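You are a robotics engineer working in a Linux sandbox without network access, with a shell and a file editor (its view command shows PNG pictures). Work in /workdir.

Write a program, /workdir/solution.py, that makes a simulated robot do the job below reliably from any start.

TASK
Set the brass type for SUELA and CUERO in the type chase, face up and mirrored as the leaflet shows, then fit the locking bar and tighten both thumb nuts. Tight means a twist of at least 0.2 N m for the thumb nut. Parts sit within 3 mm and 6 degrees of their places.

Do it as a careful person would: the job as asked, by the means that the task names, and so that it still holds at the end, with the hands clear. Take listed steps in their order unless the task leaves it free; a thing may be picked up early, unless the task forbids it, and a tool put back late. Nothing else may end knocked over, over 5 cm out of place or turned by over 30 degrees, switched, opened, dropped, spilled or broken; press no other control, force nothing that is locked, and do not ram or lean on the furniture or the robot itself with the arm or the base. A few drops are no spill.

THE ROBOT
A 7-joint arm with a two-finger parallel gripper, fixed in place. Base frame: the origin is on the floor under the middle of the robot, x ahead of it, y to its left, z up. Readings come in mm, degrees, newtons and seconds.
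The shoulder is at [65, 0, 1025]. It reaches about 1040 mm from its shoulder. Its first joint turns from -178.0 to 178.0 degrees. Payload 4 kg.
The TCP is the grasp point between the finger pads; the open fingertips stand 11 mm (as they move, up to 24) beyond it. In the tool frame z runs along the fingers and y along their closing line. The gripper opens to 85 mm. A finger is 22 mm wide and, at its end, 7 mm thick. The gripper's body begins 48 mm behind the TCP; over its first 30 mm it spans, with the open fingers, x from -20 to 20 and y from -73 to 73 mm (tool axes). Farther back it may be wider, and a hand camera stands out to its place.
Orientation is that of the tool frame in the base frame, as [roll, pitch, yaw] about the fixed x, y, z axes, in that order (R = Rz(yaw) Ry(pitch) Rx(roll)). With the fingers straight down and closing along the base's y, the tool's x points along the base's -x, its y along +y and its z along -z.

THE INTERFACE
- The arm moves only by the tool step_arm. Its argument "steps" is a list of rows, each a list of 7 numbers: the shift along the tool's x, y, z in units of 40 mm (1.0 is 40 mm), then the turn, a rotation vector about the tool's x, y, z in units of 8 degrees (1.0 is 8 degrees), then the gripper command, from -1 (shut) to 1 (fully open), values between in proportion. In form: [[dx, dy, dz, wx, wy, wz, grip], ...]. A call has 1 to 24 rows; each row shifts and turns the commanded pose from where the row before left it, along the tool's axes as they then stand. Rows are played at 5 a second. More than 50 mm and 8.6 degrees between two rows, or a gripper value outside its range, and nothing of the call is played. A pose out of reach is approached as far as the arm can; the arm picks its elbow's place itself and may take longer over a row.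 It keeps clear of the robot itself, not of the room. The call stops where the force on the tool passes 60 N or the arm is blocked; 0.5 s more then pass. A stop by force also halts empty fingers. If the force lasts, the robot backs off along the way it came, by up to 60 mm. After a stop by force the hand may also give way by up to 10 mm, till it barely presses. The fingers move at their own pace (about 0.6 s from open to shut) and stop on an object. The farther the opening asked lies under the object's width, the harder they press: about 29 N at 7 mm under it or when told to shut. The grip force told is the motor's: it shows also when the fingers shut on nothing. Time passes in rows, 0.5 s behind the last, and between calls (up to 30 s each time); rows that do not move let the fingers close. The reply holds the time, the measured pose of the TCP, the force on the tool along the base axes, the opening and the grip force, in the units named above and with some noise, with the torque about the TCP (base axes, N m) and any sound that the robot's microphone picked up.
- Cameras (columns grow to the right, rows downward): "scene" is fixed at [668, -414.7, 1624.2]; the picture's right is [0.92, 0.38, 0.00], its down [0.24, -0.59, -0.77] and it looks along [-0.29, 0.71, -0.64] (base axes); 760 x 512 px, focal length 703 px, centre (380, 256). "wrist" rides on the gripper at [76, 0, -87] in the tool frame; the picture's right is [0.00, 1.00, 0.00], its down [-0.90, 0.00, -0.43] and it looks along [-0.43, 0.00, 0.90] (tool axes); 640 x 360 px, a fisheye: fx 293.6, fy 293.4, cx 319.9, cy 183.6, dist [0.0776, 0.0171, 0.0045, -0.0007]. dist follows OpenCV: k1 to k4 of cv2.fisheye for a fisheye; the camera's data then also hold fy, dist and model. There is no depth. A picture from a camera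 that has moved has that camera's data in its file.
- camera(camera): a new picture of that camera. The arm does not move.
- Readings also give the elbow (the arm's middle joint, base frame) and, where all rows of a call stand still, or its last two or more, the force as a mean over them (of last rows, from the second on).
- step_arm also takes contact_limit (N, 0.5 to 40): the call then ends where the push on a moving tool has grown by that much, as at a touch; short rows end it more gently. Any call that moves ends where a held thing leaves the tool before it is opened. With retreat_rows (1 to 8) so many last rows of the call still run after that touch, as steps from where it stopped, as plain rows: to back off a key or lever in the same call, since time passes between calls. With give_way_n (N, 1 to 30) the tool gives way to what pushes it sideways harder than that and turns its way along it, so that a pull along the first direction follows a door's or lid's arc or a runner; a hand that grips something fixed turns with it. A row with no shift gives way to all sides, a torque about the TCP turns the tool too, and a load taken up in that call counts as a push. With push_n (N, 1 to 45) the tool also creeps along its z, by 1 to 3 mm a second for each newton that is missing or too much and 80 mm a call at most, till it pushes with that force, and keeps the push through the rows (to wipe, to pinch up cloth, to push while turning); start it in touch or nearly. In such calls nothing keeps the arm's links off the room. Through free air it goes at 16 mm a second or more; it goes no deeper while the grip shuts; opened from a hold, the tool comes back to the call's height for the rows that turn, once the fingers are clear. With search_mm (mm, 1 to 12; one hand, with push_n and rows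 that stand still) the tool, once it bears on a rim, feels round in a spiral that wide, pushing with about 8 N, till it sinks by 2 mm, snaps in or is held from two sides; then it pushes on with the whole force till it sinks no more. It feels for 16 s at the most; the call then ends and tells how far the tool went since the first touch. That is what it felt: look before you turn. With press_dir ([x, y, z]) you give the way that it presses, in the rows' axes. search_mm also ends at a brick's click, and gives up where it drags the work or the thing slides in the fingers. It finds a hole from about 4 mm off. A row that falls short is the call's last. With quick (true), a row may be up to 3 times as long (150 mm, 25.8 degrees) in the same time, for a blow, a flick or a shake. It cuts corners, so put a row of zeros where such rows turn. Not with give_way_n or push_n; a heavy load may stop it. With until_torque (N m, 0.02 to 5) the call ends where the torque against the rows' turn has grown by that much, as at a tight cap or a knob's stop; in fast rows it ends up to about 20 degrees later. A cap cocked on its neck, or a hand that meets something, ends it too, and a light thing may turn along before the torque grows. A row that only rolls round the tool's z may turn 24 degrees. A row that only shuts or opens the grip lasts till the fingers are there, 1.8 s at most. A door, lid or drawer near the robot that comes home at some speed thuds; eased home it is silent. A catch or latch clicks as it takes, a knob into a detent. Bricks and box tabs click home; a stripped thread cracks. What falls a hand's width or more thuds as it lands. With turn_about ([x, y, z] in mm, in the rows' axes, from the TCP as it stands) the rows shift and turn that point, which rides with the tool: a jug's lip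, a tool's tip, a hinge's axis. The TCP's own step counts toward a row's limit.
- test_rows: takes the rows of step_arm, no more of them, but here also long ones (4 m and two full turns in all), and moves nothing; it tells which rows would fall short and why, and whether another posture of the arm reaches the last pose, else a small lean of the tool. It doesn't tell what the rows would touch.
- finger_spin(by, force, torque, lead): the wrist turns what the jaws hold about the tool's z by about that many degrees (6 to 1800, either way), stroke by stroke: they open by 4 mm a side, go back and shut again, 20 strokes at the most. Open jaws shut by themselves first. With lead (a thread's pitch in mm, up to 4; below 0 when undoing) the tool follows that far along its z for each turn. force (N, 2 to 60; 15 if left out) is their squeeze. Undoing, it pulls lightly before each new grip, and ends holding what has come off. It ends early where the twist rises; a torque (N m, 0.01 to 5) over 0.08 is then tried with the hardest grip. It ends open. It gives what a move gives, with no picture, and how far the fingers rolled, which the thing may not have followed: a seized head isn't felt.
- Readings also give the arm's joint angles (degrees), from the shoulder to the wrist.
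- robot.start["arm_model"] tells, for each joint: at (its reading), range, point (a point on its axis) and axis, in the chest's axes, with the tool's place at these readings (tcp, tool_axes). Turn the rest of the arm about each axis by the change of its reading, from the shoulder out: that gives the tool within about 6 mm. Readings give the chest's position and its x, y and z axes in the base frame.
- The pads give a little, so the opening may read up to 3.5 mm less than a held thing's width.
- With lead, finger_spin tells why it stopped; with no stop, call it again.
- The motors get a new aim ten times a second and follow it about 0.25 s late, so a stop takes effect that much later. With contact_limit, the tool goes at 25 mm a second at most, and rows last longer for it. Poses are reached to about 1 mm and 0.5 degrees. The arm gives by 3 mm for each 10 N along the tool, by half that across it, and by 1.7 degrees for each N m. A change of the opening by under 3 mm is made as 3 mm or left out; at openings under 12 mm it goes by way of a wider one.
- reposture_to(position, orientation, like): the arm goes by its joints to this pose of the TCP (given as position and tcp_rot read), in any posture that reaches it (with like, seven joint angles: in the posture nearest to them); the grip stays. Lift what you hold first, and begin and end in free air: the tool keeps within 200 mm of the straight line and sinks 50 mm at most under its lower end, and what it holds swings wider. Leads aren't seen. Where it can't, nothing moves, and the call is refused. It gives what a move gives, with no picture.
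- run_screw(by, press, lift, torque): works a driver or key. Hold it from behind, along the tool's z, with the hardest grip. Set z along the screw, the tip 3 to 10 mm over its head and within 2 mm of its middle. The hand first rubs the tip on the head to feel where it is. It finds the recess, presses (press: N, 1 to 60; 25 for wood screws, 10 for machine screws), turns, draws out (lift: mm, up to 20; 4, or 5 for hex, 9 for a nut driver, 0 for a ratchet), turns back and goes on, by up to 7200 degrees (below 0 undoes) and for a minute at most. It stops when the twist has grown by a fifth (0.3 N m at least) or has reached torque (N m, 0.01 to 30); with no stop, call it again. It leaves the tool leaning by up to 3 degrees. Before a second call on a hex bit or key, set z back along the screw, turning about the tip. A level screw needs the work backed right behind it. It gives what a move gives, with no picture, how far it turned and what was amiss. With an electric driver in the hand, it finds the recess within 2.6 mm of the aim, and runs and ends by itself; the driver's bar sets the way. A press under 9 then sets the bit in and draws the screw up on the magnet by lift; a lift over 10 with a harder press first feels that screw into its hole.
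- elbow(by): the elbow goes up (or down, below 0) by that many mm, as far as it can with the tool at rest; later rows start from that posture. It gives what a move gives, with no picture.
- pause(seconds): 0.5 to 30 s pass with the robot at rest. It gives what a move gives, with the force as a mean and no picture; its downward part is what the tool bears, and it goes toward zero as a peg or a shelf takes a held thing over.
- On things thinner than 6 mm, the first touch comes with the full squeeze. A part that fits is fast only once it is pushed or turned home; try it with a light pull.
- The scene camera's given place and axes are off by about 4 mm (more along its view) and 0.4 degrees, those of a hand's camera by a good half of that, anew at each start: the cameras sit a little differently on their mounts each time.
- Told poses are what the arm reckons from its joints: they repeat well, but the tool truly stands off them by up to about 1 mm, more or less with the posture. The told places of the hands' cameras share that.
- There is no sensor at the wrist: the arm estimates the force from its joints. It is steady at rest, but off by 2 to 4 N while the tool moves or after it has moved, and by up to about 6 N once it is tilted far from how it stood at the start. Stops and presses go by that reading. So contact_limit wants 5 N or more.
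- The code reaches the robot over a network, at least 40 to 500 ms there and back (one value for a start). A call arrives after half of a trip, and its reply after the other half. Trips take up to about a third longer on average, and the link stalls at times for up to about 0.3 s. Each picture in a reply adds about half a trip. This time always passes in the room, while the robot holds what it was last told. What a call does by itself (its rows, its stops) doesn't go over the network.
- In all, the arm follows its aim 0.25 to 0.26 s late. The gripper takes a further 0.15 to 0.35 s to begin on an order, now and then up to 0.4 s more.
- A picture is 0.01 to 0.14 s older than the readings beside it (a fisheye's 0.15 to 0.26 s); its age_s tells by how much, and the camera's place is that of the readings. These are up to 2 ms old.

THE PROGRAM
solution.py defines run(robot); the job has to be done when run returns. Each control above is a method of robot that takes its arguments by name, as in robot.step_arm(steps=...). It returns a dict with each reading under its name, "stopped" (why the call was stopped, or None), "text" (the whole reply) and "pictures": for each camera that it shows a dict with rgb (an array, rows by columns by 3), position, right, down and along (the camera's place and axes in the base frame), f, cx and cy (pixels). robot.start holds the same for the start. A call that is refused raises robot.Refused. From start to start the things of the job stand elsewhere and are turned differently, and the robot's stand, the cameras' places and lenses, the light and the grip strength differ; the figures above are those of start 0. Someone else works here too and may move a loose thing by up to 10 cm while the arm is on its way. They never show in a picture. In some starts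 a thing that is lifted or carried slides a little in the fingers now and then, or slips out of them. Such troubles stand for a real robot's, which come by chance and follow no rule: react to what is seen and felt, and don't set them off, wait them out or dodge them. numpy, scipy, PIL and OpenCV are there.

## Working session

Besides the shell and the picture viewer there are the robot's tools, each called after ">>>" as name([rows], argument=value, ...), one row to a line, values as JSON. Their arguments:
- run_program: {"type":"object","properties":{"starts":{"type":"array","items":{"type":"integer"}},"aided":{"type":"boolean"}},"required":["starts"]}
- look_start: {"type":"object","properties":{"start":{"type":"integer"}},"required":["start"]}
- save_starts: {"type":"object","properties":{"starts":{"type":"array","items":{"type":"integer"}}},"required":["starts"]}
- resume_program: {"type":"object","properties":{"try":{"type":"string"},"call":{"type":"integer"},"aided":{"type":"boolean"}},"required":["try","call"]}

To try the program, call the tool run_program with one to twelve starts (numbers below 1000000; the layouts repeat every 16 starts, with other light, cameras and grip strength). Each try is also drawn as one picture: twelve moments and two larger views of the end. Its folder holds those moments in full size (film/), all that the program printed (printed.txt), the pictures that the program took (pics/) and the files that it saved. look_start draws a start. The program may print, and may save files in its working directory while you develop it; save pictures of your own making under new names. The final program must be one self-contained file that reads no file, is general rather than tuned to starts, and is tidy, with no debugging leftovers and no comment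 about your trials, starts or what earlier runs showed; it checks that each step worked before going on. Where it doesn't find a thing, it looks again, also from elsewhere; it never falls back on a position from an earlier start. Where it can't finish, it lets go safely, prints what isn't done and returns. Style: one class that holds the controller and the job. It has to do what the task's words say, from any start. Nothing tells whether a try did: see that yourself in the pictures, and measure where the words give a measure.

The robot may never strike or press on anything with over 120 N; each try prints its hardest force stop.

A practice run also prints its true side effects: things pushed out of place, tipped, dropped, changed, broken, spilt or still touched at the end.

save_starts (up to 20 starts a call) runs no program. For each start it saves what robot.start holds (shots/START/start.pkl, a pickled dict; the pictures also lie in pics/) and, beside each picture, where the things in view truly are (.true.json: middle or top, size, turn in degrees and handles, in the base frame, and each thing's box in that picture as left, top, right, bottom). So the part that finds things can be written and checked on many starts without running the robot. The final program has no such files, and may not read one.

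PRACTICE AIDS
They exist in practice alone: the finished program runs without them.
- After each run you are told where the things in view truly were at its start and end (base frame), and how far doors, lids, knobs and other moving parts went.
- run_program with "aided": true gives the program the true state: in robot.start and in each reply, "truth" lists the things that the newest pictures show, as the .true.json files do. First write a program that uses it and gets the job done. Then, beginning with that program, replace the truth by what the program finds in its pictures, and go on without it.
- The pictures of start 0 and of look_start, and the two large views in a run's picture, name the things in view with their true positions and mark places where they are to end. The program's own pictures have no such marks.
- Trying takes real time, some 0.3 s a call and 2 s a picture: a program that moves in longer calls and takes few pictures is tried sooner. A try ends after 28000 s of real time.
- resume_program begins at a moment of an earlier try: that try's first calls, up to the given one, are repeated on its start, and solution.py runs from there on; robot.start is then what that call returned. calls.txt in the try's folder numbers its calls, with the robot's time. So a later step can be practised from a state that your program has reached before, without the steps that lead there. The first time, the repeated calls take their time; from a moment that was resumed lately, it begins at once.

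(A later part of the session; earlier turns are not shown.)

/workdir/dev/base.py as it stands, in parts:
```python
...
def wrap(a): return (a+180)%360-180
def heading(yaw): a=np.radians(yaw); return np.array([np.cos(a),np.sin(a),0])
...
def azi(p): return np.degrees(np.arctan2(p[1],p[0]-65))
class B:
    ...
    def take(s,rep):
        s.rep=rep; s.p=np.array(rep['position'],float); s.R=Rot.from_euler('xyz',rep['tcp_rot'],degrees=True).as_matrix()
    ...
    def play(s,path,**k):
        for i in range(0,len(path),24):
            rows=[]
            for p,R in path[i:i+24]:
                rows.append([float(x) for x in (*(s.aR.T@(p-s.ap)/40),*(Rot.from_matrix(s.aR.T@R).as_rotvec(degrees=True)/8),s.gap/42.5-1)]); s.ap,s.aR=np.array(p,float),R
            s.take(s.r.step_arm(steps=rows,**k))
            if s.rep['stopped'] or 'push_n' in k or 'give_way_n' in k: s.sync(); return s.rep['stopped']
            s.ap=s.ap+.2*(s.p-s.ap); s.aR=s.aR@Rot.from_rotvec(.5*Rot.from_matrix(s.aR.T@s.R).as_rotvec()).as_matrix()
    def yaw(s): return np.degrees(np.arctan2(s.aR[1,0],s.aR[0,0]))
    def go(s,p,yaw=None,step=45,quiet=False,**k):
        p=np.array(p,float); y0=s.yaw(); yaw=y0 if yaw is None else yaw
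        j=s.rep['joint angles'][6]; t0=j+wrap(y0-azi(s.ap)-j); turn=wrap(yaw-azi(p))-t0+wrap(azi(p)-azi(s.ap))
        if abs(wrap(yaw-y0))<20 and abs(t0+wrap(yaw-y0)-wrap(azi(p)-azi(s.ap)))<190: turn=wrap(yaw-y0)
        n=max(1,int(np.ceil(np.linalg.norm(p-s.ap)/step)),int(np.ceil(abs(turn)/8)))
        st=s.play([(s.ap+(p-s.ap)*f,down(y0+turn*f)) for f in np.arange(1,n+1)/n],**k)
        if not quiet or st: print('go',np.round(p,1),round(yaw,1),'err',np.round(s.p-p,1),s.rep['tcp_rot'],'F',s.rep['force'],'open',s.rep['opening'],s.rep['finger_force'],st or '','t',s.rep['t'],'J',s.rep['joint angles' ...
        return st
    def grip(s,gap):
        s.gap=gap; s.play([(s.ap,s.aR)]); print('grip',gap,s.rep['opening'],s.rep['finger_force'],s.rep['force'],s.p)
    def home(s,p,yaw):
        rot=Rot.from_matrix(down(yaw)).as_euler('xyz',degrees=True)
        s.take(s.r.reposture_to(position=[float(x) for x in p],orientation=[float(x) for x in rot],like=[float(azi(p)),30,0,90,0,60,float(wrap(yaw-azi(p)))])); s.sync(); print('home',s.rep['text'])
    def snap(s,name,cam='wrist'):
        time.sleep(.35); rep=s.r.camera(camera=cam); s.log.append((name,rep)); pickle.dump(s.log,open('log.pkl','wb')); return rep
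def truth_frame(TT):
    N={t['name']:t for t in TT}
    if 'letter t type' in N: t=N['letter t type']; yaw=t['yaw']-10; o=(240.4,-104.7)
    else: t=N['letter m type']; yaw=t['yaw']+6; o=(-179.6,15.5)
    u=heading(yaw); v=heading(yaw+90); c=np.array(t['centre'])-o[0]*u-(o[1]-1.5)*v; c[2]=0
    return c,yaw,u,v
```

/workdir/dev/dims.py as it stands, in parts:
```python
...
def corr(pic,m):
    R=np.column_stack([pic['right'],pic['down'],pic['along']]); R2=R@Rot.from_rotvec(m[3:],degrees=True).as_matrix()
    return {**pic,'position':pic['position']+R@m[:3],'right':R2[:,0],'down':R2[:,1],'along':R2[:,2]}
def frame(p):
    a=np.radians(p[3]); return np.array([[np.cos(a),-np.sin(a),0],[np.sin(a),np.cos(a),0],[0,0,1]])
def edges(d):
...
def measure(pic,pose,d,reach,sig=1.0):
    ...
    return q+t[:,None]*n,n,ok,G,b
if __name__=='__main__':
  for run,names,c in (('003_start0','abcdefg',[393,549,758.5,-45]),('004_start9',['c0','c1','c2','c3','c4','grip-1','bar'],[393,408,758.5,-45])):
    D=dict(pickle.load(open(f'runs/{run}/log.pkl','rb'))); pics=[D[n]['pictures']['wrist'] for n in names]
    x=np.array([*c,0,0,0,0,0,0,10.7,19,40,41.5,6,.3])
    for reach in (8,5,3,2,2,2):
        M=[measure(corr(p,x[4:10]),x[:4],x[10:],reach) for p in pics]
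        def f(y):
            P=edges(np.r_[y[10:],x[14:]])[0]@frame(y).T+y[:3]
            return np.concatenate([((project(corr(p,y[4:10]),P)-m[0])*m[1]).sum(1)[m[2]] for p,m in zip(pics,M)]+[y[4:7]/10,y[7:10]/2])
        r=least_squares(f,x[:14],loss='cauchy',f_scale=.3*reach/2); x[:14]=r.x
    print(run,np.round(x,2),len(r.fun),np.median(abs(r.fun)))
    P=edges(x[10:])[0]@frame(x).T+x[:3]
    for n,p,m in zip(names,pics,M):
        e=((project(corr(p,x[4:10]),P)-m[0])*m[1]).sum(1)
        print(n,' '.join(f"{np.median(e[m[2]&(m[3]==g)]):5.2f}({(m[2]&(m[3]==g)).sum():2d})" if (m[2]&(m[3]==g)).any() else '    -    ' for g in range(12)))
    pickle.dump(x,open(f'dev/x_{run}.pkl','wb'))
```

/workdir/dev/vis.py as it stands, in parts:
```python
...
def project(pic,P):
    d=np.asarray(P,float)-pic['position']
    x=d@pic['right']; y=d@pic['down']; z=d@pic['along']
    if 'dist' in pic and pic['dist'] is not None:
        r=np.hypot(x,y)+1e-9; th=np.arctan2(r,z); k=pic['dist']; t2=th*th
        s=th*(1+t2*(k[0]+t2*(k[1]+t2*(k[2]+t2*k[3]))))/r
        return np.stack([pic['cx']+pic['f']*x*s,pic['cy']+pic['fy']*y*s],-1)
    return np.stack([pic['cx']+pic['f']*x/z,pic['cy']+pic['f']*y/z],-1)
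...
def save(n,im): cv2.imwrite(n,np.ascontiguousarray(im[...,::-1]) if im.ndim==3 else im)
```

>>> run_program(starts=[1,8,14], aided=true)

```text
start 1: the program ran to its end; ended at 72 s after 48 calls; force stops 0; side effects: none; picture: runs/006_start1/film.png
truly, at the start (base frame, mm): letter s type middle [558.0, 442.0, 752.0], turned 138.0 degrees; letter u type middle [129.0, 484.0, 752.0], turned -126.0 degrees; letter e type middle [468.0, 617.0, 752.0], turned 3.0 degrees; letter l type middle [229.0, 621.0, 752.0], turned -142.0 degrees; letter a type middle [563.0, 362.0, 752.0], turned -111.0 degrees; letter c type middle [331.0, 634.0, 752.0], turned -70.0 degrees; letter u type middle [503.0, 374.0, 752.0], turned 50.0 degrees; letter e type middle [298.0, 333.0, 752.0], turned -82.0 degrees; letter r type middle [548.0, 278.0, 752.0], turned -93.0 degrees; letter o type middle [234.0, 539.0, 752.0], turned -29.0 degrees; locking bar middle [450.0, 525.0, 744.0], turned -46.0 degrees; thumb nut middle [185.0, 464.0, 747.0], turned 166.0 degrees; thumb nut middle [389.0, 270.0, 747.0], turned -17.0 degrees; type chase middle [362.0, 447.0, 760.0], turned -45.0 degrees; letter t type middle [488.0, 233.0, 752.0], turned -35.0 degrees; letter m type middle [276.0, 615.0, 752.0], turned -51.0 degrees
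truly, at the end (base frame, mm): letter s type middle [558.0, 442.0, 752.0], turned 138.0 degrees; letter u type middle [129.0, 484.0, 752.0], turned -126.0 degrees; letter e type middle [468.0, 617.0, 752.0], turned 3.0 degrees; letter l type middle [229.0, 621.0, 752.0], turned -142.0 degrees; letter a type middle [563.0, 362.0, 752.0], turned -111.0 degrees; letter c type middle [331.0, 634.0, 752.0], turned -70.0 degrees; letter u type middle [503.0, 374.0, 752.0], turned 50.0 degrees; letter e type middle [298.0, 333.0, 752.0], turned -82.0 degrees; letter r type middle [548.0, 278.0, 752.0], turned -93.0 degrees; letter o type middle [234.0, 539.0, 752.0], turned -29.0 degrees; locking bar middle [450.0, 525.0, 744.0], turned -46.0 degrees; thumb nut middle [185.0, 464.0, 747.0], turned 166.0 degrees; thumb nut middle [389.0, 270.0, 747.0], turned -17.0 degrees; letter t type middle [488.0, 233.0, 752.0], turned -35.0 degrees; type chase middle [362.0, 447.0, 760.0], turned -45.0 degrees; heel lift middle [619.0, 206.0, 744.0], turned -10.0 degrees
home t: 2.1
position: [485.5, 357.3, 969.4]
tcp_rot: [-179.8, 0.0, 135.1]
force: [-0.1, 1.4, -0.4]
wrist_torque: [-0.3, -0.06, -0.01]
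opening: 85.0
finger_force: 0.0
joint angles: [45.8, 37.1, 11.2, 68.4, -6.9, 75.4, 100.0]
elbow: [241.0, 179.0, 1360.0]
chest position: [-0.0, 0.0, 1024.8]
chest axes: [[1.0, 0.0, 0.0], [0.0, 1.0, 0.0], [0.0, 0.0, 1.0]]
go [612.3 230.6 970. ] 135.1 err [-0.3  0.2  0.5] [179.6, -0.4, 135.0] F [0.1, 1.6, 0.4] open 85.0 0.0  t 4.0 J [27.7, 43.0, 12.3, 57.0, -9.0, 80.6, 117.7]
go [343.6 499.3 970. ] 135.0 err [-1.   0.4 -1.4] [-180.0, 0.4, 134.8] F [-0.6, 0.5, -0.1] open 85.0 0.0  t 6.9 J [66.0, 39.7, 11.1, 63.7, -6.8, 77.4, 78.9]
go [435.5 435.7 830. ] 134.9 err [-1.1  0.7 -0.2] [-179.9, 0.0, 135.0] F [-0.2, 2.5, -0.1] open 85.0 0.1  t 8.8 J [54.7, 47.6, 10.3, 75.3, -8.9, 57.9, 92.1]
go [414.3 499.3 810. ] 135.0 err [-0.3  0.4 -0.9] [-179.9, 0.3, 134.9] F [-1.3, 0.6, -0.7] open 85.0 0.1  t 10.4 J [59.2, 53.8, 9.8, 66.1, -8.7, 61.0, 85.8]
go [393.1 435.7 810. ] 134.9 err [-0.1  0.  -0.1] [179.6, 0.0, 135.0] F [-1.5, 1.9, -0.6] open 85.0 0.0  t 12.0 J [58.5, 46.0, 10.5, 83.5, -9.7, 51.1, 89.9]
go [393.1 478.1 830. ] 45.0 err [-0.1  0.5 -0.3] [-179.8, 0.1, 45.0] F [-0.2, 0.1, 0.2] open 85.0 0.1  t 15.5 J [71.8, 51.4, 33.6, 73.9, -29.3, 63.2, 9.9]
go [350.7 520.5 830. ] -45.0 err [ 0.1 -0.  -0.2] [-179.8, 0.0, -45.1] F [0.6, 0.5, 0.1] open 85.0 0.0  t 19.0 J [84.8, 58.2, 53.1, 71.1, -45.7, 71.5, -77.1]
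go [414.3 499.3 810. ] -45.1 err [-0.1  0.8 -0.8] [179.7, 0.4, -45.0] F [-1.4, 0.8, -0.5] open 85.0 0.1  t 20.5 J [76.2, 61.2, 50.7, 66.8, -46.0, 71.7, -72.4]
go [350.7 478.1 810. ] -45.0 err [-0.5 -1.3 -0.2] [-179.8, -0.2, -45.2] F [0.1, -0.4, 0.9] open 85.0 0.1  t 22.0 J [85.7, 56.2, 52.8, 81.8, -46.6, 65.1, -70.7]
go [350.6 477.8 830. ] -45.1 err [-0.4 -0.  -0.4] [-180.0, -0.2, -45.1] F [-0.6, 0.4, -0.6] open 85.0 0.1  t 23.3 J [85.8, 54.7, 53.5, 80.6, -45.1, 67.3, -71.8]

start 8: the program ran to its end; ended at 73 s after 48 calls; force stops 0; side effects: none; picture: runs/006_start8/film.png
truly, at the start (base frame, mm): letter s type middle [660.0, 6.0, 752.0], turned -166.0 degrees; letter u type middle [432.0, 365.0, 752.0], turned 64.0 degrees; letter e type middle [565.0, 85.0, 752.0], turned -157.0 degrees; letter l type middle [414.0, 312.0, 752.0], turned 35.0 degrees; letter a type middle [608.0, 141.0, 752.0], turned 151.0 degrees; letter c type middle [577.0, 455.0, 752.0], turned -12.0 degrees; letter u type middle [678.0, 84.0, 752.0], turned 88.0 degrees; letter e type middle [567.0, 575.0, 752.0], turned -176.0 degrees; letter r type middle [576.0, 37.0, 752.0], turned 67.0 degrees; letter o type middle [464.0, 485.0, 752.0], turned 135.0 degrees; locking bar middle [696.0, 581.0, 744.0], turned 84.0 degrees; thumb nut middle [688.0, 382.0, 747.0], turned -75.0 degrees; thumb nut middle [785.0, 40.0, 747.0], turned 106.0 degrees; letter t type middle [510.0, 70.0, 752.0], turned -80.0 degrees; heel lift middle [501.0, -122.0, 744.0], turned -160.0 degrees; heel lift middle [583.0, -43.0, 744.0], turned -55.0 degrees
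truly, at the end (base frame, mm): letter s type middle [660.0, 6.0, 752.0], turned -166.0 degrees; letter u type middle [432.0, 365.0, 752.0], turned 64.0 degrees; letter e type middle [565.0, 85.0, 752.0], turned -157.0 degrees; letter l type middle [414.0, 312.0, 752.0], turned 35.0 degrees; letter a type middle [608.0, 141.0, 752.0], turned 151.0 degrees; letter c type middle [577.0, 455.0, 752.0], turned -12.0 degrees; letter u type middle [678.0, 84.0, 752.0], turned 88.0 degrees; letter e type middle [567.0, 575.0, 752.0], turned -176.0 degrees; letter r type middle [576.0, 37.0, 752.0], turned 67.0 degrees; letter o type middle [464.0, 485.0, 752.0], turned 135.0 degrees; locking bar middle [696.0, 581.0, 744.0], turned 84.0 degrees; thumb nut middle [688.0, 382.0, 747.0], turned -75.0 degrees; thumb nut middle [785.0, 40.0, 747.0], turned 106.0 degrees; heel seat middle [701.0, -129.0, 769.0], turned -78.0 degrees; heel lift middle [583.0, -43.0, 744.0], turned -55.0 degrees; letter t type middle [510.0, 70.0, 752.0], turned -80.0 degrees
home t: 6.3
position: [596.5, 160.2, 969.3]
tcp_rot: [179.9, -0.1, 90.1]
force: [0.1, 0.9, 1.7]
wrist_torque: [-0.28, -0.01, 0.19]
opening: 85.3
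finger_force: 0.0
joint angles: [19.5, 37.3, 5.9, 67.6, -3.7, 75.2, 76.2]
elbow: [302.9, 79.8, 1359.0]
chest position: [0.1, -0.2, 1024.9]
chest axes: [[1.0, 0.0, 0.0], [0.0, 1.0, 0.0], [0.0, 0.0, 1.0]]
go [596.2 -19.6 970. ] 90.1 err [-1.3 -0.3  1.3] [-179.9, -0.2, 90.1] F [0.5, 1.2, 0.9] open 85.3 0.0  t 8.1 J [0.6, 34.0, 5.4, 73.2, -3.4, 73.1, 95.0]
go [596.2 360.4 970. ] 90.1 err [ 0.2  0.  -0.7] [-179.8, 0.3, 90.0] F [-0.6, 1.0, 1.3] open 85.3 0.0  t 11.0 J [35.0, 52.4, 3.8, 38.0, -2.9, 90.0, 57.4]
go [616.2 250.4 830. ] 90.0 err [-0.6  0.8  0.7] [179.9, -0.3, 90.1] F [1.4, 1.6, 0.1] open 85.3 0.0  t 12.8 J [26.0, 51.6, 4.1, 66.0, -3.9, 62.3, 68.5]
go [646.2 310.4 810. ] 90.1 err [ 0.  -0.2 -0.2] [-179.9, 0.3, 90.1] F [0.0, 1.6, -0.4] open 85.3 0.0  t 14.5 J [29.4, 61.3, 4.3, 48.8, -3.9, 70.3, 64.1]
go [586.2 280.4 810. ] 90.1 err [ 0.   0.3 -0.2] [179.8, 0.0, 90.0] F [0.1, 2.3, 0.4] open 85.3 0.1  t 16.1 J [29.8, 51.4, 3.5, 70.8, -3.2, 57.6, 64.2]
go [616.2 310.4 830. ] 0.0 err [ 0.2 -0.1 -0.2] [-179.8, 0.0, 0.0] F [-0.8, 1.1, 1.2] open 85.3 0.1  t 19.6 J [39.1, 56.8, 24.6, 58.1, -22.1, 69.2, -16.9]
go [616.2 370.4 830. ] -90.0 err [ 0.1  0.6 -0.9] [-180.0, -0.2, -90.0] F [-0.6, 0.4, 0.8] open 85.3 0.0  t 23.1 J [47.1, 64.3, 41.7, 46.8, -37.4, 78.8, -107.6]
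go [646.2 310.4 810. ] -90.0 err [ 0.   0.2 -0.8] [179.9, 0.0, -89.9] F [0.8, 1.6, 0.7] open 85.3 0.0  t 24.5 J [42.1, 65.0, 42.1, 50.0, -38.7, 76.1, -100.0]
go [586.2 340.4 810. ] -90.0 err [ 0.8 -0.6  0.9] [-179.7, -0.2, -89.9] F [1.3, 0.0, 0.2] open 85.3 0.0  t 26.0 J [50.6, 60.0, 42.1, 62.8, -38.0, 69.8, -101.2]
go [586.4 340.3 830. ] -89.9 err [ 0.3  0.1 -0.3] [-180.0, -0.2, -89.9] F [0.8, 0.6, -0.1] open 85.3 0.1  t 27.3 J [50.5, 58.8, 42.5, 61.5, -37.1, 72.1, -101.9]

start 14: the program ran to its end; ended at 91 s after 48 calls; force stops 0; side effects: none; picture: runs/006_start14/film.png
truly, at the start (base frame, mm): letter s type middle [722.0, 214.0, 752.0], turned -69.0 degrees; letter u type middle [348.0, 417.0, 752.0], turned 2.0 degrees; letter e type middle [790.0, 345.0, 752.0], turned 0.0 degrees; letter l type middle [357.0, 488.0, 752.0], turned 100.0 degrees; letter a type middle [606.0, 262.0, 752.0], turned -112.0 degrees; letter c type middle [432.0, 595.0, 752.0], turned 117.0 degrees; letter u type middle [672.0, 224.0, 752.0], turned -165.0 degrees; letter e type middle [354.0, 542.0, 752.0], turned 67.0 degrees; letter r type middle [705.0, 321.0, 752.0], turned -131.0 degrees; letter o type middle [270.0, 436.0, 752.0], turned -62.0 degrees; locking bar middle [616.0, 433.0, 744.0], turned -37.0 degrees; thumb nut middle [402.0, 461.0, 747.0], turned -147.0 degrees; thumb nut middle [474.0, 543.0, 747.0], turned 137.0 degrees; type chase middle [504.0, 377.0, 760.0], turned -45.0 degrees; letter t type middle [629.0, 163.0, 752.0], turned -35.0 degrees; letter m type middle [417.0, 545.0, 752.0], turned -51.0 degrees
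truly, at the end (base frame, mm): letter s type middle [722.0, 214.0, 752.0], turned -69.0 degrees; letter u type middle [348.0, 417.0, 752.0], turned 2.0 degrees; letter e type middle [790.0, 345.0, 752.0], turned 0.0 degrees; letter l type middle [357.0, 488.0, 752.0], turned 100.0 degrees; letter a type middle [606.0, 262.0, 752.0], turned -112.0 degrees; letter c type middle [432.0, 595.0, 752.0], turned 117.0 degrees; letter u type middle [672.0, 224.0, 752.0], turned -165.0 degrees; letter e type middle [354.0, 542.0, 752.0], turned 67.0 degrees; letter r type middle [705.0, 321.0, 752.0], turned -131.0 degrees; letter o type middle [270.0, 436.0, 752.0], turned -62.0 degrees; locking bar middle [616.0, 433.0, 744.0], turned -37.0 degrees; thumb nut middle [402.0, 461.0, 747.0], turned -147.0 degrees; thumb nut middle [474.0, 543.0, 747.0], turned 137.0 degrees; letter m type middle [417.0, 545.0, 752.0], turned -51.0 degrees; type chase middle [504.0, 377.0, 760.0], turned -45.0 degrees; leaflet middle [663.0, 612.0, 873.0], turned -49.0 degrees
home t: 2.9
position: [626.0, 288.4, 970.3]
tcp_rot: [-179.8, 0.1, 135.2]
force: [-2.7, 0.4, -0.1]
wrist_torque: [-0.15, -0.39, -0.08]
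opening: 85.1
finger_force: 0.0
joint angles: [32.2, 50.1, 15.5, 43.2, -11.7, 87.9, 113.6]
elbow: [337.0, 168.0, 1293.1]
chest position: [0.0, 0.1, 1024.8]
chest axes: [[1.0, 0.0, 0.0], [0.0, 1.0, 0.0], [0.0, 0.0, 1.0]]
go [753.3 160.6 970. ] 135.2 err [-26.5  23.4  -1.2] [179.5, -0.1, 134.8] F [-1.1, 0.2, -0.1] open 85.1 0.0  t 6.4 J [15.4, 68.7, 15.8, 2.1, -16.0, 109.0, 119.8]
go [484.6 429.3 970. ] 135.0 err [-21.5  17.9  -2.1] [179.6, 0.1, 134.8] F [-1.4, -1.4, 0.6] open 85.1 0.0  t 10.1 J [54.8, 43.7, 16.0, 56.5, -11.1, 80.6, 93.4]
go [576.5 365.7 830. ] 134.9 err [-16.1  15.2  -0.6] [-179.8, 0.0, 134.9] F [-1.4, -2.3, 0.5] open 85.1 0.1  t 12.5 J [43.8, 54.9, 15.4, 60.1, -13.6, 66.8, 105.5]
go [555.3 429.3 810. ] 134.9 err [-13.   11.2  -1.6] [179.9, 0.3, 134.9] F [-0.6, 2.3, 1.8] open 85.1 0.2  t 14.4 J [48.1, 59.6, 14.8, 53.6, -13.4, 68.1, 99.4]
go [534.1 365.7 810. ] 134.9 err [-9.9  9.3  0. ] [-180.0, -0.1, 134.9] F [-0.2, -2.4, 2.7] open 85.1 0.1  t 17.0 J [46.2, 52.0, 15.0, 70.6, -13.9, 59.1, 105.3]
go [534.1 408.1 830. ] 45.0 err [-8.2  7.7 -0.6] [-179.9, 0.0, 45.0] F [-2.3, -0.7, -0.3] open 85.1 0.1  t 20.8 J [57.0, 57.0, 36.0, 62.2, -31.8, 69.8, 21.7]
go [491.7 450.5 830. ] -45.0 err [-6.4  5.  -1.1] [-179.8, -0.1, -44.8] F [-2.0, -1.5, 0.8] open 85.1 0.1  t 25.6 J [68.8, 61.5, 54.0, 63.3, -47.2, 75.5, -65.4]
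go [555.3 429.3 810. ] -44.9 err [-5.4  3.6 -0.9] [179.9, 0.0, -44.8] F [-0.7, -0.1, 0.7] open 85.1 0.0  t 27.5 J [59.6, 66.0, 51.9, 53.9, -47.3, 77.6, -63.8]
go [491.7 408.1 810. ] -44.8 err [-4.4  3.2 -0.6] [180.0, 0.0, -44.7] F [-1.9, -2.6, 1.6] open 85.1 0.2  t 29.5 J [68.3, 59.9, 53.5, 72.7, -47.8, 69.9, -58.3]
go [490.8 408.7 830. ] -44.8 err [-3.2  2.5 -0.2] [179.9, 0.0, -44.8] F [0.9, -0.5, 0.7] open 85.1 0.0  t 31.1 J [68.3, 58.4, 54.0, 71.6, -46.4, 72.0, -59.2]
```

```bash
cd /workdir; python3 - <<'E'
import re
s=open('dev/dims.py').read()
s=s[:s.index("if __name__")]+'''
if __name__=='__main__':
  np.set_printoptions(suppress=True,linewidth=200)
  for run,c in (('006_start1',[392.5,477.5,758.5,-45]),('006_start8',[615,310,758.5,-90]),('006_start14',[533.5,407,758.5,-45])):
    names=['c%d'%i for i in range(7)]
    D=dict(pickle.load(open(f'runs/{run}/log.pkl','rb'))); pics=[D[n]['pictures']['wrist'] for n in names]
    x=np.array([*c,0,0,0,0,0,0,10.7,19,40,41.5,6,.3])
    for reach in (10,6,4,2,2,2):
        M=[measure(corr(p,x[4:10]),x[:4],x[10:],reach) for p in pics]
        def f(y):
            P=edges(np.r_[y[10:],x[len(y):]])[0]@frame(y).T+y[:3]
            r=np.concatenate([((project(corr(p,y[4:10]),P)-m[0])*m[1]).sum(1)[m[2]] for p,m in zip(pics,M)]); k=.15*reach
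            return np.r_[np.sign(r)*k*np.sqrt(np.log1p((r/k)**2)),y[4:7]/10,y[7:10]/2]
        r=least_squares(f,x[:14 if reach==2 else 10]); x[:len(r.x)]=r.x
    print(run,np.round(x,2),len(r.fun),np.median(abs(r.fun)))
    P=edges(x[10:])[0]@frame(x).T+x[:3]
    for n,p,m in zip(names,pics,M):
        e=((project(corr(p,x[4:10]),P)-m[0])*m[1]).sum(1)
        print(n,' '.join(f"{np.median(e[m[2]&(m[3]==g)]):5.2f}({(m[2]&(m[3]==g)).sum():2d})" if (m[2]&(m[3]==g)).any() else '    -    ' for g in range(12)))
    pickle.dump(x,open(f'dev/x_{run}.pkl','wb'))
'''
open('dev/dims.py','w').write(s)
E
python3 dev/dims.py; python3 - <<'E'
import sys; sys.path.insert(0,'/workdir/dev')
from vis import *
rows=[]
for r in (1,8,14):
    D=dict(pickle.load(open(f'/workdir/runs/006_start{r}/log.pkl','rb')))
    rows.append(np.hstack([D[n]['pictures']['wrist']['rgb'] for n in ('sv0','sv2')]))
save('/workdir/dev/v.png',np.vstack(rows))
E
```

```text
006_start1 [390.39 477.6  761.38 -45.27   2.39   3.16  -3.78  -0.14  -0.36   0.    10.56  19.05  40.52  42.01   6.     0.3 ] 748 0.20513829458713329
c0  0.19(20) -0.06(20)     -      0.13( 6) -0.32( 8)  0.20(11)     -     -0.24( 3) -0.33(11)  0.73(10)     -     -0.75( 3)
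c1 -0.06(23)  0.33(29)     -      0.11(11)  0.20(11)  0.27(11)  0.07( 3)  0.09( 3)  0.07( 8) -0.23(11) -0.01( 3)  0.16( 3)
c2  0.02(23)  0.48(14)     -      0.45(10)  0.29(11)  0.06(11)  0.26( 3)  0.35( 3)  0.09(11) -0.13(11) -0.05( 3)  0.60( 3)
c3  0.04(19)  0.20(27) -0.06(11)  0.02(11) -0.49(11) -0.30( 8) -0.39( 3)  0.89( 3) -0.19(11) -0.59(10) -1.07( 3)  0.29( 3)
c4  0.14(20) -0.02(20)  0.67(11)     -     -0.13(11)  0.07(11) -1.03( 3)     -     -0.12(11)  0.14(11)     -         -    
c5 -0.19(22)  0.46(28) -0.93(11)     -      0.32(11) -0.29(11)  1.58( 3) -0.58( 3)  0.15( 8) -0.62(10)  0.51( 3) -0.58( 3)
c6  0.07(24) -0.04(17)  0.82(10)     -      0.05(11)  0.62(11) -1.43( 3)     -     -0.18(11)  0.13(11) -1.43( 2)     -    
006_start8 [615.59 308.19 763.16 -90.04   2.98   3.98  -6.9   -0.46   0.06   0.18  10.54  19.04  40.54  41.84   6.     0.3 ] 732 0.15099590955751643
c0  0.02(16) -0.03(20)     -      1.49( 1) -0.05(11) -0.03(11)     -     -0.20( 3)  0.03(11)  0.18(11)     -     -0.29( 3)
c1  0.14(22)  0.41(28)     -     -0.03(11)  0.37(10)  0.01(11) -0.74( 3)  0.16( 3) -0.01( 8) -0.23(11)  0.34( 3)  0.06( 3)
c2  0.16(25) -0.13( 9)     -      0.12(10) -0.07(11)  0.26(11)  0.21( 3)  0.34( 3)  0.02(11)  0.22(11)  0.09( 3)  0.67( 3)
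c3 -0.04(20)  0.12(26)  0.11(11)  0.37(11) -0.02(10) -0.08(11)  0.12( 3) -0.13( 3) -0.17(11) -0.37( 9) -0.33( 1) -0.04( 3)
c4  0.01(18) -0.06(18)  0.64(11)     -     -0.11(11)  0.07(11) -0.09( 3)     -      0.02(11)  0.12(11)     -         -    
c5  0.09(22)  0.30(28) -0.36(11)     -      0.00( 9) -0.25(11)  0.89( 3) -0.88( 3)  0.08( 8) -0.41( 9) -0.30( 3) -0.99( 3)
c6 -0.01(22)  0.36(15)  0.17(10)     -     -0.03(11)  0.27(11) -0.15( 3)  0.06( 3) -0.22(11)  0.07(11) -0.18( 3)  0.21( 3)
006_start14 [533.98 408.34 754.98 -45.2   -1.48  -2.61   1.99  -0.16   0.04   0.34  10.55  19.06  40.66  41.98   6.     0.3 ] 771 0.1944702399794698
c0  0.00(23)  0.14(23)     -      0.93(10)  0.15(10) -0.04(11)  0.76( 3)  0.18( 3) -0.00(11)  0.09(11)  0.61( 3) -0.30( 3)
c1  0.06(20)  0.49(29)  0.02(11) -0.14(11)  0.42( 9) -0.07(11) -0.72( 2) -0.03( 3) -0.13( 6) -0.36(11) -0.44( 3)  0.06( 3)
c2  0.50(26) -0.74(11)     -      0.09(11) -0.36(11)  0.79(11)  0.25( 2)  0.20( 3) -0.30(11)  0.38(11)  0.14( 2)  0.28( 3)
c3  0.33(25)  0.34(27)  0.03(11) -0.04(11) -0.39(11)  0.17( 5)  0.07( 3)  0.03( 3)  0.18(11) -0.87( 7) -0.80( 1) -0.02( 3)
c4  0.08(19)  0.15(19)  0.31(11)     -     -0.02(10)  0.06(10) -0.38( 3)     -     -0.10(10)  0.40(10) -0.56( 2)     -    
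c5  0.02(23)  0.28(27) -0.56(11)     -     -0.07( 8)  0.06(11) -0.25( 3) -0.69( 3) -0.10(10) -0.23(10)  0.95( 3) -0.51( 3)
c6 -0.05(24) -0.03(19) -0.35(10)     -      0.06(11)  0.51(11) -0.17( 3) -0.10( 3)  0.13(11)  0.15(11) -0.06( 3)  0.14( 3)
```

View /workdir/dev/v.png

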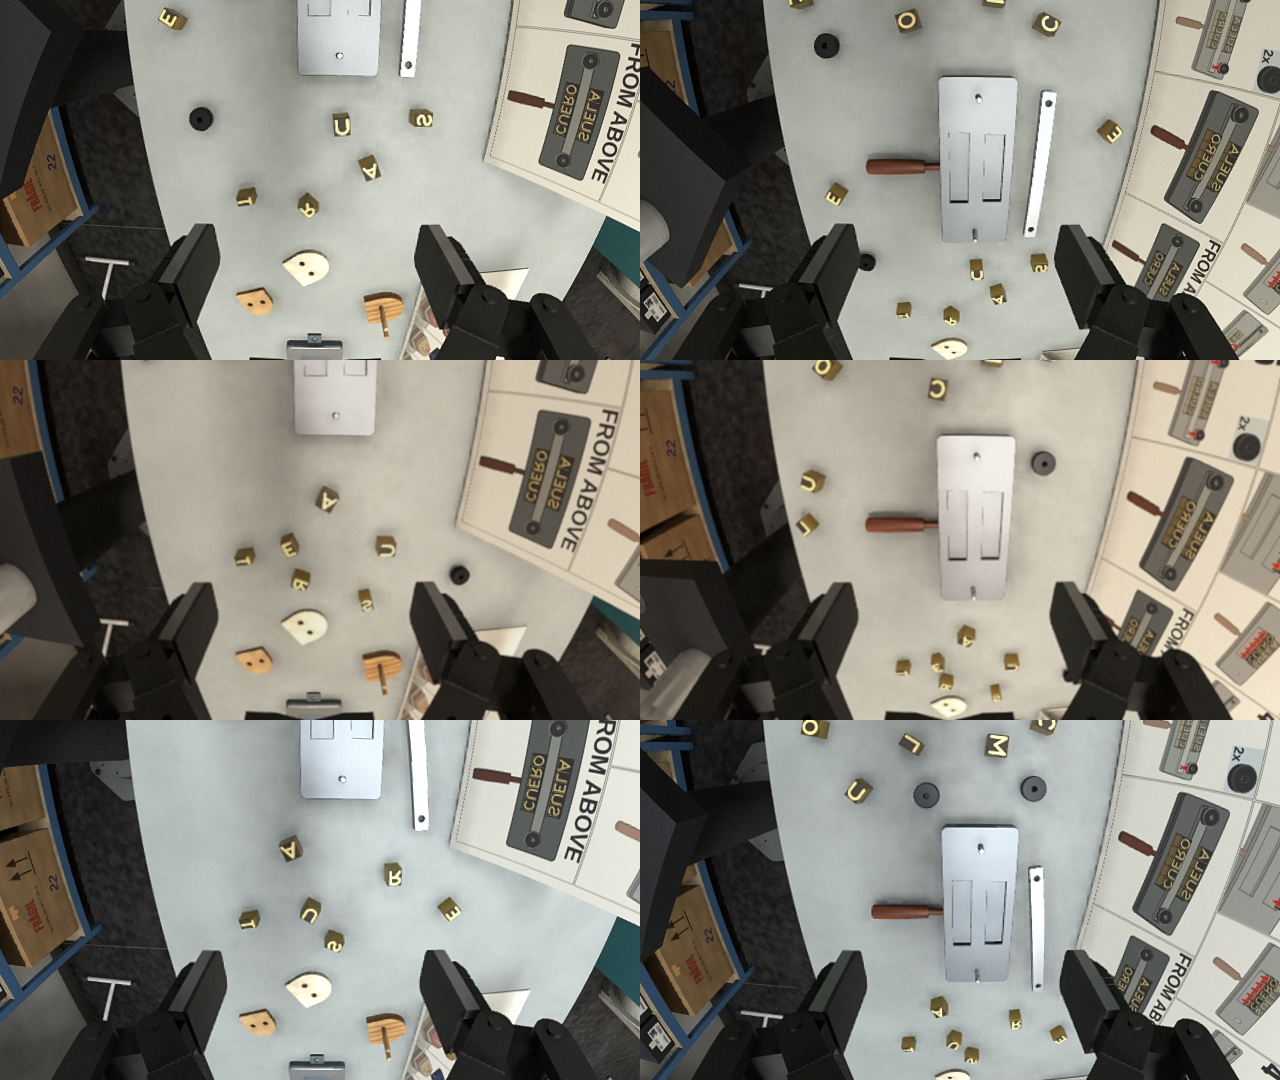

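```bash
cd /workdir; cat > dev/glyphfit.py <<'E'
import sys; sys.path.insert(0,'dev')
from dims import *
from scipy.interpolate import CubicSpline
np.set_printoptions(suppress=True,linewidth=200,precision=2)
def arc(cx,cy,a,b,t0,t1,n=24): t=np.radians(np.linspace(t0,t1,n)); return np.c_[cx+a*np.cos(t),cy+b*np.sin(t)]
A=np.array
def spl(P): P=A(P); d=np.r_[0,np.cumsum(np.linalg.norm(np.diff(P,axis=0),axis=1))]; return CubicSpline(d,P)(np.linspace(0,d[-1],50))
G={'u':([6,7.2,6],lambda p:[np.vstack([[[-p[0],p[1]]],arc(0,p[2]-p[1],p[0],p[2],180,360),[[p[0],p[1]]]])]),
'e':([4.5,7.2,2.3,0],lambda p:[A([[p[0],p[1]],[-p[0],p[1]],[-p[0],-p[1]],[p[0],-p[1]]]),A([[-p[0],p[3]],[p[2],p[3]]])]),
'l':([4,7.2],lambda p:[A([[-p[0],p[1]],[-p[0],-p[1]],[p[0],-p[1]]])]),
't':([4,7.2],lambda p:[A([[-p[0],p[1]],[p[0],p[1]]]),A([[0,p[1]],[0,-p[1]]])]),
'm':([7.8,7.2,-2.9],lambda p:[A([[-p[0],-p[1]],[-p[0],p[1]],[0,p[2]],[p[0],p[1]],[p[0],-p[1]]])]),
'a':([6.9,7.2,-2.9],lambda p:[A([[-p[0],-p[1]],[0,p[1]],[p[0],-p[1]]]),A([[-4.5,p[2]],[4.5,p[2]]])]),
'o':([6.3,7.2],lambda p:[arc(0,0,p[0],p[1],0,360,48)]),
'c':([6.3,7.2,45],lambda p:[arc(p[0]*(1-np.cos(np.radians(p[2])))/2,0,p[0],p[1],p[2],360-p[2],40)]),
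'r':([5.3,7.2,-.4,4.5,-.3,5.3],lambda p:[np.vstack([[[-p[0],-p[1]],[-p[0],p[1]]],arc(p[5]-p[3],(p[1]+p[2])/2,p[3],(p[1]-p[2])/2,90,-90),[[-p[0],p[2]]]]),A([[p[4],p[2]],[p[0],-p[1]]])]),
's':([4.8,7.2,25,5.0,25,0,.2,-.2],lambda p:[np.vstack([arc(p[6],(p[1]+p[5])/2,p[0],(p[1]-p[5])/2,p[2],270),arc(p[7],(-p[1]+p[5])/2,p[3],(p[1]+p[5])/2,90,-180+p[4])])]),
}
def dist(strokes,X):
    a=np.vstack([s[:-1] for s in strokes]); b=np.vstack([s[1:] for s in strokes]); d=b-a
    t=np.clip(((X[:,None]-a)*d).sum(2)/((d*d).sum(1)+1e-9),0,1); return np.linalg.norm(X[:,None]-a-t[...,None]*d,axis=2).min(1)
W=dict(s=15,u=17,e=14,l=13,a=19,c=16,r=16,o=18,m=20,t=13)
if __name__=='__main__':
  L=pickle.load(open('runs/004_start9/log.pkl','rb')); out=[]
  for n,r in L:
    if 'letter' not in n: continue
    nm=n.split('_')[1]; k=nm[7]; pic=r['pictures']['wrist']
    t=min([t for t in r['truth'] if t['name']==nm],key=lambda t:np.linalg.norm(np.array(t['centre'])-pic['position']))
    if n.startswith('7_'): continue
    X=np.stack(np.meshgrid(np.arange(-W[k]/2+.7,W[k]/2-.6,.3),np.arange(-9.3,9.4,.3)),-1).reshape(-1,2)
    g=cv2.GaussianBlur(pic['rgb'].astype(np.float32).mean(2),(0,0),.5)
    c0=np.array(t['centre'][:2])+[-1.5,-1]
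    def f(y,full=False):
        q=project(pic,np.c_[X,0*X[:,0]]@frame([0,0,0,y[2]]).T+[y[0],y[1],766.0]); I=map_coordinates(g,[q[:,1],q[:,0]],order=1)
        m=.5+.5*erf((y[3]-dist(G[k][1](y[5:]),X*[-1,1]))/y[4]/2**.5)
        B=np.c_[np.ones(len(m)),m,m*X[:,0],m*X[:,1]]; co=np.linalg.lstsq(B,I,rcond=None)[0]
        return (I-B@co)/co[1] if not full else (I,B@co)
    best=min((np.sum(f(np.r_[c0+[dx,dy],t['yaw'],1.7,.5,G[k][0]])**2),dx,dy) for dx in np.arange(-3,3.1,1) for dy in np.arange(-3,3.1,1))
    r=least_squares(f,np.r_[c0+best[1:],t['yaw'],1.7,.5,G[k][0]],diff_step=None,x_scale=1); y=r.x
    # body edges
    def prof(ax,s):
        tt=np.arange(-2.5,2.5,.05); h=(W[k]/2,10)[ax]; o=np.linspace(-5,5,21); P=np.zeros((len(tt),21,3)); P[...,ax]=s*(h+tt)[:,None]; P[...,1-ax]=o
        q=project(pic,P@frame([0,0,0,y[2]]).T+[y[0],y[1],764.5]); v=map_coordinates(pic['rgb'][...,2].astype(float),[q[...,1],q[...,0]],order=3).mean(1); d=np.gradient(v); d[tt<-.7]=0; return h+tt[d.argmax()]
    print(k,'yaw',round(y[2]-t['yaw'],1),'half stroke, blur',y[3:5],'par',y[5:],'rms',np.sqrt(np.mean(r.fun**2)).round(3),'body',A([prof(0,-1),prof(0,1),prof(1,-1),prof(1,1)]),'cam off',frame([0,0,0,y[2]]).T@(pic['position']-[y[0],y[1],766]))
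E
python3 dev/glyphfit.py
```

```text
s yaw -0.5 half stroke, blur [1.52 0.48] par [ 4.7   6.98 26.53  4.67 25.52 -0.04  0.46  0.46] rms 0.049 body [7.95 9.3  9.9  9.85] cam off [ -7.34   6.21 117.5 ]
u yaw -0.5 half stroke, blur [1.52 0.49] par [5.84 6.93 5.06] rms 0.04 body [ 8.5   8.5  10.05 10.3 ] cam off [ -6.87  -7.73 118.5 ]
e yaw -0.6 half stroke, blur [1.52 0.48] par [4.32 7.02 2.17 0.02] rms 0.043 body [ 7.7  7.2  9.8 10.1] cam off [-11.44   2.34 117.9 ]
l yaw -0.4 half stroke, blur [1.53 0.45] par [3.92 6.96] rms 0.031 body [ 6.7   8.7   9.8  10.15] cam off [ -2.06   9.78 116.7 ]
a yaw 0.0 half stroke, blur [1.48 0.48] par [ 6.57  6.82 -2.72] rms 0.071 body [11.35  9.3   9.45  9.5 ] cam off [  7.74  -6.06 117.9 ]
c yaw -0.7 half stroke, blur [1.52 0.47] par [ 5.97  6.96 46.16] rms 0.037 body [ 8.55  7.7  10.05 10.1 ] cam off [ -4.73  -7.73 117.9 ]
u yaw -0.2 half stroke, blur [1.51 0.46] par [5.81 6.97 5.1 ] rms 0.039 body [ 9.55  8.45 10.1  10.  ] cam off [  4.45  -7.26 117.2 ]
r yaw 0.2 half stroke, blur [1.53 0.54] par [ 5.07  6.94 -0.61  5.13  0.04  5.1 ] rms 0.047 body [ 7.75  7.7  11.05  9.8 ] cam off [  7.05  -2.91 128.5 ]
o yaw -0.5 half stroke, blur [1.52 0.46] par [6.17 6.95] rms 0.048 body [ 8.8   8.9   9.8  10.15] cam off [  0.52   9.   116.3 ]
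m yaw 0.1 half stroke, blur [1.54 0.46] par [ 7.53  6.92 -2.62] rms 0.049 body [10.35 10.2  10.05 10.1 ] cam off [  8.23  -0.75 117.5 ]
t yaw -0.3 half stroke, blur [1.53 0.51] par [3.44 6.96] rms 0.052 body [ 6.5   6.7  10.25  9.9 ] cam off [  9.12  -2.58 117.9 ]
```

```bash
cd /workdir; cat dev/base.py > solution.py; cat >> solution.py <<'E'
import sys; sys.path.insert(0,'/workdir/dev')
from dims import corr,frame,edges,measure,project,map_coordinates,erf,least_squares
from glyphfit import G,dist,W
np.set_printoptions(suppress=True,linewidth=200,precision=2)
d=np.array([10.55,19,40.5,41.9,6,.3])
def fitchase(pics,x,n,reaches=(10,6,4,2,2)):
    x=x.copy(); P0=edges(d)[0]; z0=x[2]
    for reach in reaches:
        M=[measure(corr(p,x[4:10]),x[:4],d,reach) for p in pics]
        def f(y):
            y=np.r_[y,x[n:]]; P=P0@frame(y).T+y[:3]
            r=np.concatenate([((project(corr(p,y[4:10]),P)-m[0])*m[1]).sum(1)[m[2]] for p,m in zip(pics,M)]); k=.15*reach
            return np.r_[np.sign(r)*k*np.sqrt(np.log1p((r/k)**2)),y[4:7]/10,y[7:10]/2,(y[2]-z0)*(5 if n>4 else 0)]
        r=least_squares(f,x[:n]); x[:n]=r.x
    return x
def fitletter(pic,k,p,yaw,free=False):
    X=np.stack(np.meshgrid(np.arange(-W[k]/2+1,W[k]/2-.9,.4),np.arange(-9,9.1,.4)),-1).reshape(-1,2)
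    g=cv2.GaussianBlur(pic['rgb'][...,2].astype(np.float32),(0,0),.6); m=.5+.5*erf((1.52-dist(G[k][1](np.array(G[k][0])*.975),X*[-1,1]))/.5/2**.5)
    B=np.linalg.qr(np.c_[np.ones(len(m)),m,m*X[:,0],m*X[:,1]])[0]
    def f(y):
        q=project(pic,np.c_[X,0*X[:,0]]@frame([0,0,0,y[2]]).T+[y[0],y[1],y[3] if len(y)>3 else p[2]]); I=map_coordinates(g,[q[:,1],q[:,0]],order=1); I=(I-I.mean())/I.std(); return I-B@(B.T@I)
    best=min((np.sum(f(np.r_[p[:2]+[dx,dy],yaw])**2),dx,dy) for dx in np.arange(-3,3.1,1) for dy in np.arange(-3,3.1,1))
    r=least_squares(f,np.r_[p[:2]+best[1:],yaw,[p[2]] if free else []]); print('letter',k,r.x,np.sqrt(np.mean(r.fun**2)).round(3)); return r.x
def run(robot):
    b=B(robot); TT=robot.start['truth']; c,yaw,u,v=truth_frame(TT); b.log.append(('start',robot.start)); N={t['name']:t for t in TT}
    b.home(c+u*60+Z*850,yaw+180); pics=[]
    def shot(n): return b.snap(n)['pictures']['wrist']
    b.go(c+u*40+v*25+Z*815); pics.append(shot('c0'))
    for k in range(2):
        b.play([(b.ap,b.aR@Rot.from_euler('z',22.5*(i+1),degrees=True).as_matrix()) for i in range(4)]); print('roll',b.rep['joint angles'],b.rep['t'],b.rep['elbow'])
        if k==0: pics.append(shot('c1'))
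    b.take(robot.elbow(by=200)); print(b.rep['text'])
    b.go(c-u*40-v*25+Z*815); pics.append(shot('c2'))
    b.go(c+u*60+Z*815,yaw); b.grip(0); b.go(c+u*60+Z*790); b.go(c+u*60+Z*775,step=1.5,contact_limit=5); print(b.rep['text']); top=b.p[2]-24
    b.go(c+u*60+Z*830); b.go(c+u*70-v*90+Z*830); b.go(c+u*70-v*90+Z*772);  b.go(c+u*70-v*90+Z*757,step=1.5,contact_limit=5); table=b.p[2]-24; print('top',top,'table',table)
    b.go(b.ap*[1,1,0]+Z*830); b.grip(30)
    x=fitchase(pics,np.r_[c[:2],top,yaw,np.zeros(6)],10); print('chase',x); mount=x[4:]
    c=np.r_[x[:2],0]; yaw=x[3]; u=heading(yaw); v=heading(yaw+90)
    end=40.5
    for k in 'sul':
        t=[t for t in TT if t['name']==f'letter {k} type'][0]; p=np.array(t['centre'])*[1,1,0]; y=t['yaw']
        if abs(wrap(y-azi(p)))>90: y+=180
        sg=1 if y==t['yaw'] else -1
        b.go(p-heading(y)*30+Z*830,y); b.go(p-heading(y)*30+Z*805)
        f=fitletter(corr(shot('look'+k),mount),k,p+Z*(table+23),t['yaw']); p=np.r_[f[:2],0]; y=f[2]+(0 if sg==1 else 180)
        off=11-W[k]/2+1.5; g=p-heading(f[2])*off
        b.go(g+Z*795,y); b.go(g+Z*(table+12+24),step=5,contact_limit=8); b.grip(0); gz=b.p[2]; print('tcp-letter',b.R.T@(p+Z*(table+23)-b.p))
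        b.go(g+Z*840,step=15); y=yaw+(0 if sg==1 else 180)
        tgt=c+v*19+u*(end-W[k]/2-1.0)
        b.go(tgt-u*off+Z*840,y,step=30); b.go(tgt-u*off+Z*(top+4+gz-table),step=10)
        pic=shot('held'+k); x1=fitchase([pic],x,4,(4,2,2)); print('chase',x1[:4])
        f=fitletter(corr(pic,mount),k,b.p+u*off+Z*(table+23-gz),yaw,True); rel=b.R.T@(np.r_[f[:2],f[3]]-b.p); print('rel',rel)
        tgt=np.r_[x1[:2],0]+v*19+u*(end-W[k]/2-1.0); g=tgt-(b.R@rel)*[1,1,0]
        b.go(g+Z*(top+2+gz-table),b.yaw()+wrap(x1[3]-f[2])); b.go(g+Z*(top-10+gz-table),step=1.2,contact_limit=5); print('floor',b.p[2]-gz+table,'under top',top-(b.p[2]-gz+table))
        shot('in'+k); b.grip(28); b.go(b.ap*[1,1,0]+Z*830,step=10); b.go(tgt-heading(y)*60+Z*815)
        f=fitletter(corr(shot('set'+k),mount),k,tgt+Z*(top-6+23),yaw,True); print('in chase',frame(x).T@(np.r_[f[:2],f[3]]-x[:3])); end=(np.r_[f[:2],0]-c)@u-W[k]/2
        b.go(b.ap*[1,1,0]+Z*830)
E
```

```text
(no output)
```

>>> run_program(starts=[7], aided=true)

```text
start 7: the program ran to its end; ended at 109 s after 73 calls; force stops 0; side effects: none; picture: runs/007_start7/film.png
truly, at the start (base frame, mm): letter s type middle [367.0, 286.0, 752.0], turned -86.0 degrees; letter u type middle [309.0, 280.0, 752.0], turned -46.0 degrees; letter e type middle [537.0, 264.0, 752.0], turned 121.0 degrees; letter l type middle [253.0, 364.0, 752.0], turned -138.0 degrees; letter a type middle [477.0, 320.0, 752.0], turned -59.0 degrees; letter c type middle [246.0, 588.0, 752.0], turned -151.0 degrees; letter u type middle [653.0, 377.0, 752.0], turned -145.0 degrees; letter e type middle [198.0, 495.0, 752.0], turned -143.0 degrees; letter r type middle [644.0, 310.0, 752.0], turned 39.0 degrees; letter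 o type middle [181.0, 405.0, 752.0], turned -82.0 degrees; locking bar middle [500.0, 478.0, 744.0], turned 138.0 degrees; thumb nut middle [422.0, 573.0, 747.0], turned 138.0 degrees; thumb nut middle [427.0, 278.0, 747.0], turned -83.0 degrees; type chase middle [362.0, 447.0, 760.0], turned -45.0 degrees; letter m type middle [276.0, 615.0, 752.0], turned -51.0 degrees; letter t type middle [488.0, 233.0, 752.0], turned -35.0 degrees
truly, at the end (base frame, mm): letter s type middle [427.0, 468.0, 766.0], turned -46.0 degrees; letter u type middle [416.0, 480.0, 764.0], turned -46.0 degrees; letter e type middle [537.0, 264.0, 752.0], turned 121.0 degrees; letter l type middle [402.0, 495.0, 764.0], turned -45.0 degrees; letter a type middle [477.0, 320.0, 752.0], turned -59.0 degrees; letter c type middle [246.0, 588.0, 752.0], turned -151.0 degrees; letter u type middle [653.0, 377.0, 752.0], turned -145.0 degrees; letter e type middle [198.0, 495.0, 752.0], turned -143.0 degrees; letter r type middle [644.0, 310.0, 752.0], turned 39.0 degrees; letter o type middle [181.0, 405.0, 752.0], turned -82.0 degrees; locking bar middle [500.0, 478.0, 744.0], turned 138.0 degrees; thumb nut middle [422.0, 573.0, 747.0], turned 138.0 degrees; thumb nut middle [427.0, 278.0, 747.0], turned -83.0 degrees; type chase middle [362.0, 447.0, 760.0], turned -45.0 degrees; leaflet middle [552.0, 653.0, 873.0], turned -45.0 degrees; letter t type middle [488.0, 233.0, 752.0], turned -35.0 degrees
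5 -45.54 772.14] 0.287
in chase [15.28 18.72 12.83]
go [459.2 439.3 830. ] 133.0 err [-0.2 -0.4 -0.4] [-179.6, 0.0, 133.0] F [1.0, 0.4, -1.2] open 28.1 0.0  t 80.7 J [33.8, 53.7, -29.3, 69.0, 25.9, 64.0, 68.6]
go [230.7 343.9 830. ] 42.0 err [-0.5  0.1 -0.2] [-179.8, -0.2, 41.7] F [0.1, 3.4, -0.7] open 28.3 0.1  t 83.8 J [58.8, 28.6, -6.2, 116.0, 5.0, 35.4, -26.6]
go [230.7 343.9 805. ] 41.9 err [-0.4 -0.5 -0.7] [179.6, 0.0, 41.9] F [0.4, 1.5, 0.6] open 28.3 0.1  t 84.8 J [60.0, 31.9, -5.2, 117.0, 6.0, 31.4, -27.6]
letter l [ 253.72  364.41 -138.36] 0.194
go [258.2 368.4 795. ] 41.6 err [ 0.1 -0.4 -1. ] [-179.9, 0.3, 41.9] F [0.1, -0.2, -0.8] open 28.3 0.1  t 86.4 J [57.4, 36.1, -5.7, 110.6, 5.7, 33.8, -24.9]
go [258.2 368.4 776.1] 41.8 err [ 0.2  0.1 -0.4] [-179.9, 0.1, 41.9] F [1.0, 0.8, 0.5] open 28.1 0.0  t 87.9 J [57.8, 38.3, -5.2, 111.3, 6.1, 30.7, -25.3]
grip 0 19.9 21.7 [0.9, 0.9, 0.8] [258.4 368.4 775.8]
tcp-letter [-6.13 -0.13 12.71]
go [258.2 368.4 840. ] 41.9 err [0.2 0.3 0.1] [-179.9, 0.1, 41.9] F [-0.6, 0.2, -2.3] open 19.9 21.9  t 90.9 J [56.7, 30.8, -6.6, 108.5, 4.9, 41.0, -24.3]
go [401.7 496.5 840. ] 135.1 err [ 0.3  0.3 -0.4] [179.9, 0.2, 134.6] F [-0.5, -0.5, 0.3] open 19.9 21.3  t 94.2 J [41.9, 53.9, -29.6, 66.4, 26.1, 65.8, 62.9]
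go [401.7 496.5 799. ] 134.8 err [ 0.3 -0.1  0.9] [179.8, 0.2, 135.1] F [-0.6, 1.7, 2.5] open 19.9 21.6  t 95.9 J [42.1, 56.7, -28.6, 68.4, 27.4, 61.1, 62.4]
chase [393.05 478.48 759.04 -44.91]
letter l [409.91 489.85 -45.27 782.61] 0.378
rel [-10.17   0.88  17.33]
go [398.1 499.  797. ] 135.3 err [-0.1 -0.8 -0.3] [179.9, 0.2, 135.1] F [0.9, 0.0, 1.0] open 19.9 21.6  t 97.5 J [42.6, 56.9, -28.4, 68.7, 27.5, 60.8, 61.9]
go [398.1 499.  785. ] 135.2 err [-0.1 -0.1  2.8] [180.0, -0.2, 135.1] F [-0.7, 0.3, 4.5] open 19.9 21.8  t 100.2 J [42.4, 57.8, -28.4, 68.7, 27.5, 60.0, 62.0]
floor 752.1 under top 7.199999999999932
grip 28 28.1 0.1 [-0.2, 1.1, 1.1] [398.1 498.9 787.8]
go [398.1 499.  830. ] 135.1 err [ 0.4  0.4 -0.6] [179.8, 0.2, 135.1] F [-0.4, 0.3, -0.7] open 28.1 0.0  t 104.3 J [42.4, 54.6, -29.2, 66.9, 26.4, 64.6, 62.8]
go [448.4 450.1 815. ] 135.1 err [0.3 1.  0.1] [-179.8, -0.1, 135.2] F [-1.8, 1.0, 0.3] open 28.1 0.1  t 106.2 J [35.2, 55.0, -29.4, 69.4, 26.9, 62.3, 68.8]
letter l [402.95 495.3  -44.55 769.09] 0.361
in chase [-4.98 19.06  9.79]
go [448.5 450.3 830. ] 135.2 err [ 0.4 -0.5 -1.2] [-179.8, -0.1, 135.2] F [-0.4, 1.4, -0.5] open 28.1 0.0  t 108.5 J [35.0, 54.0, -29.8, 68.8, 26.4, 63.9, 69.2]
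```

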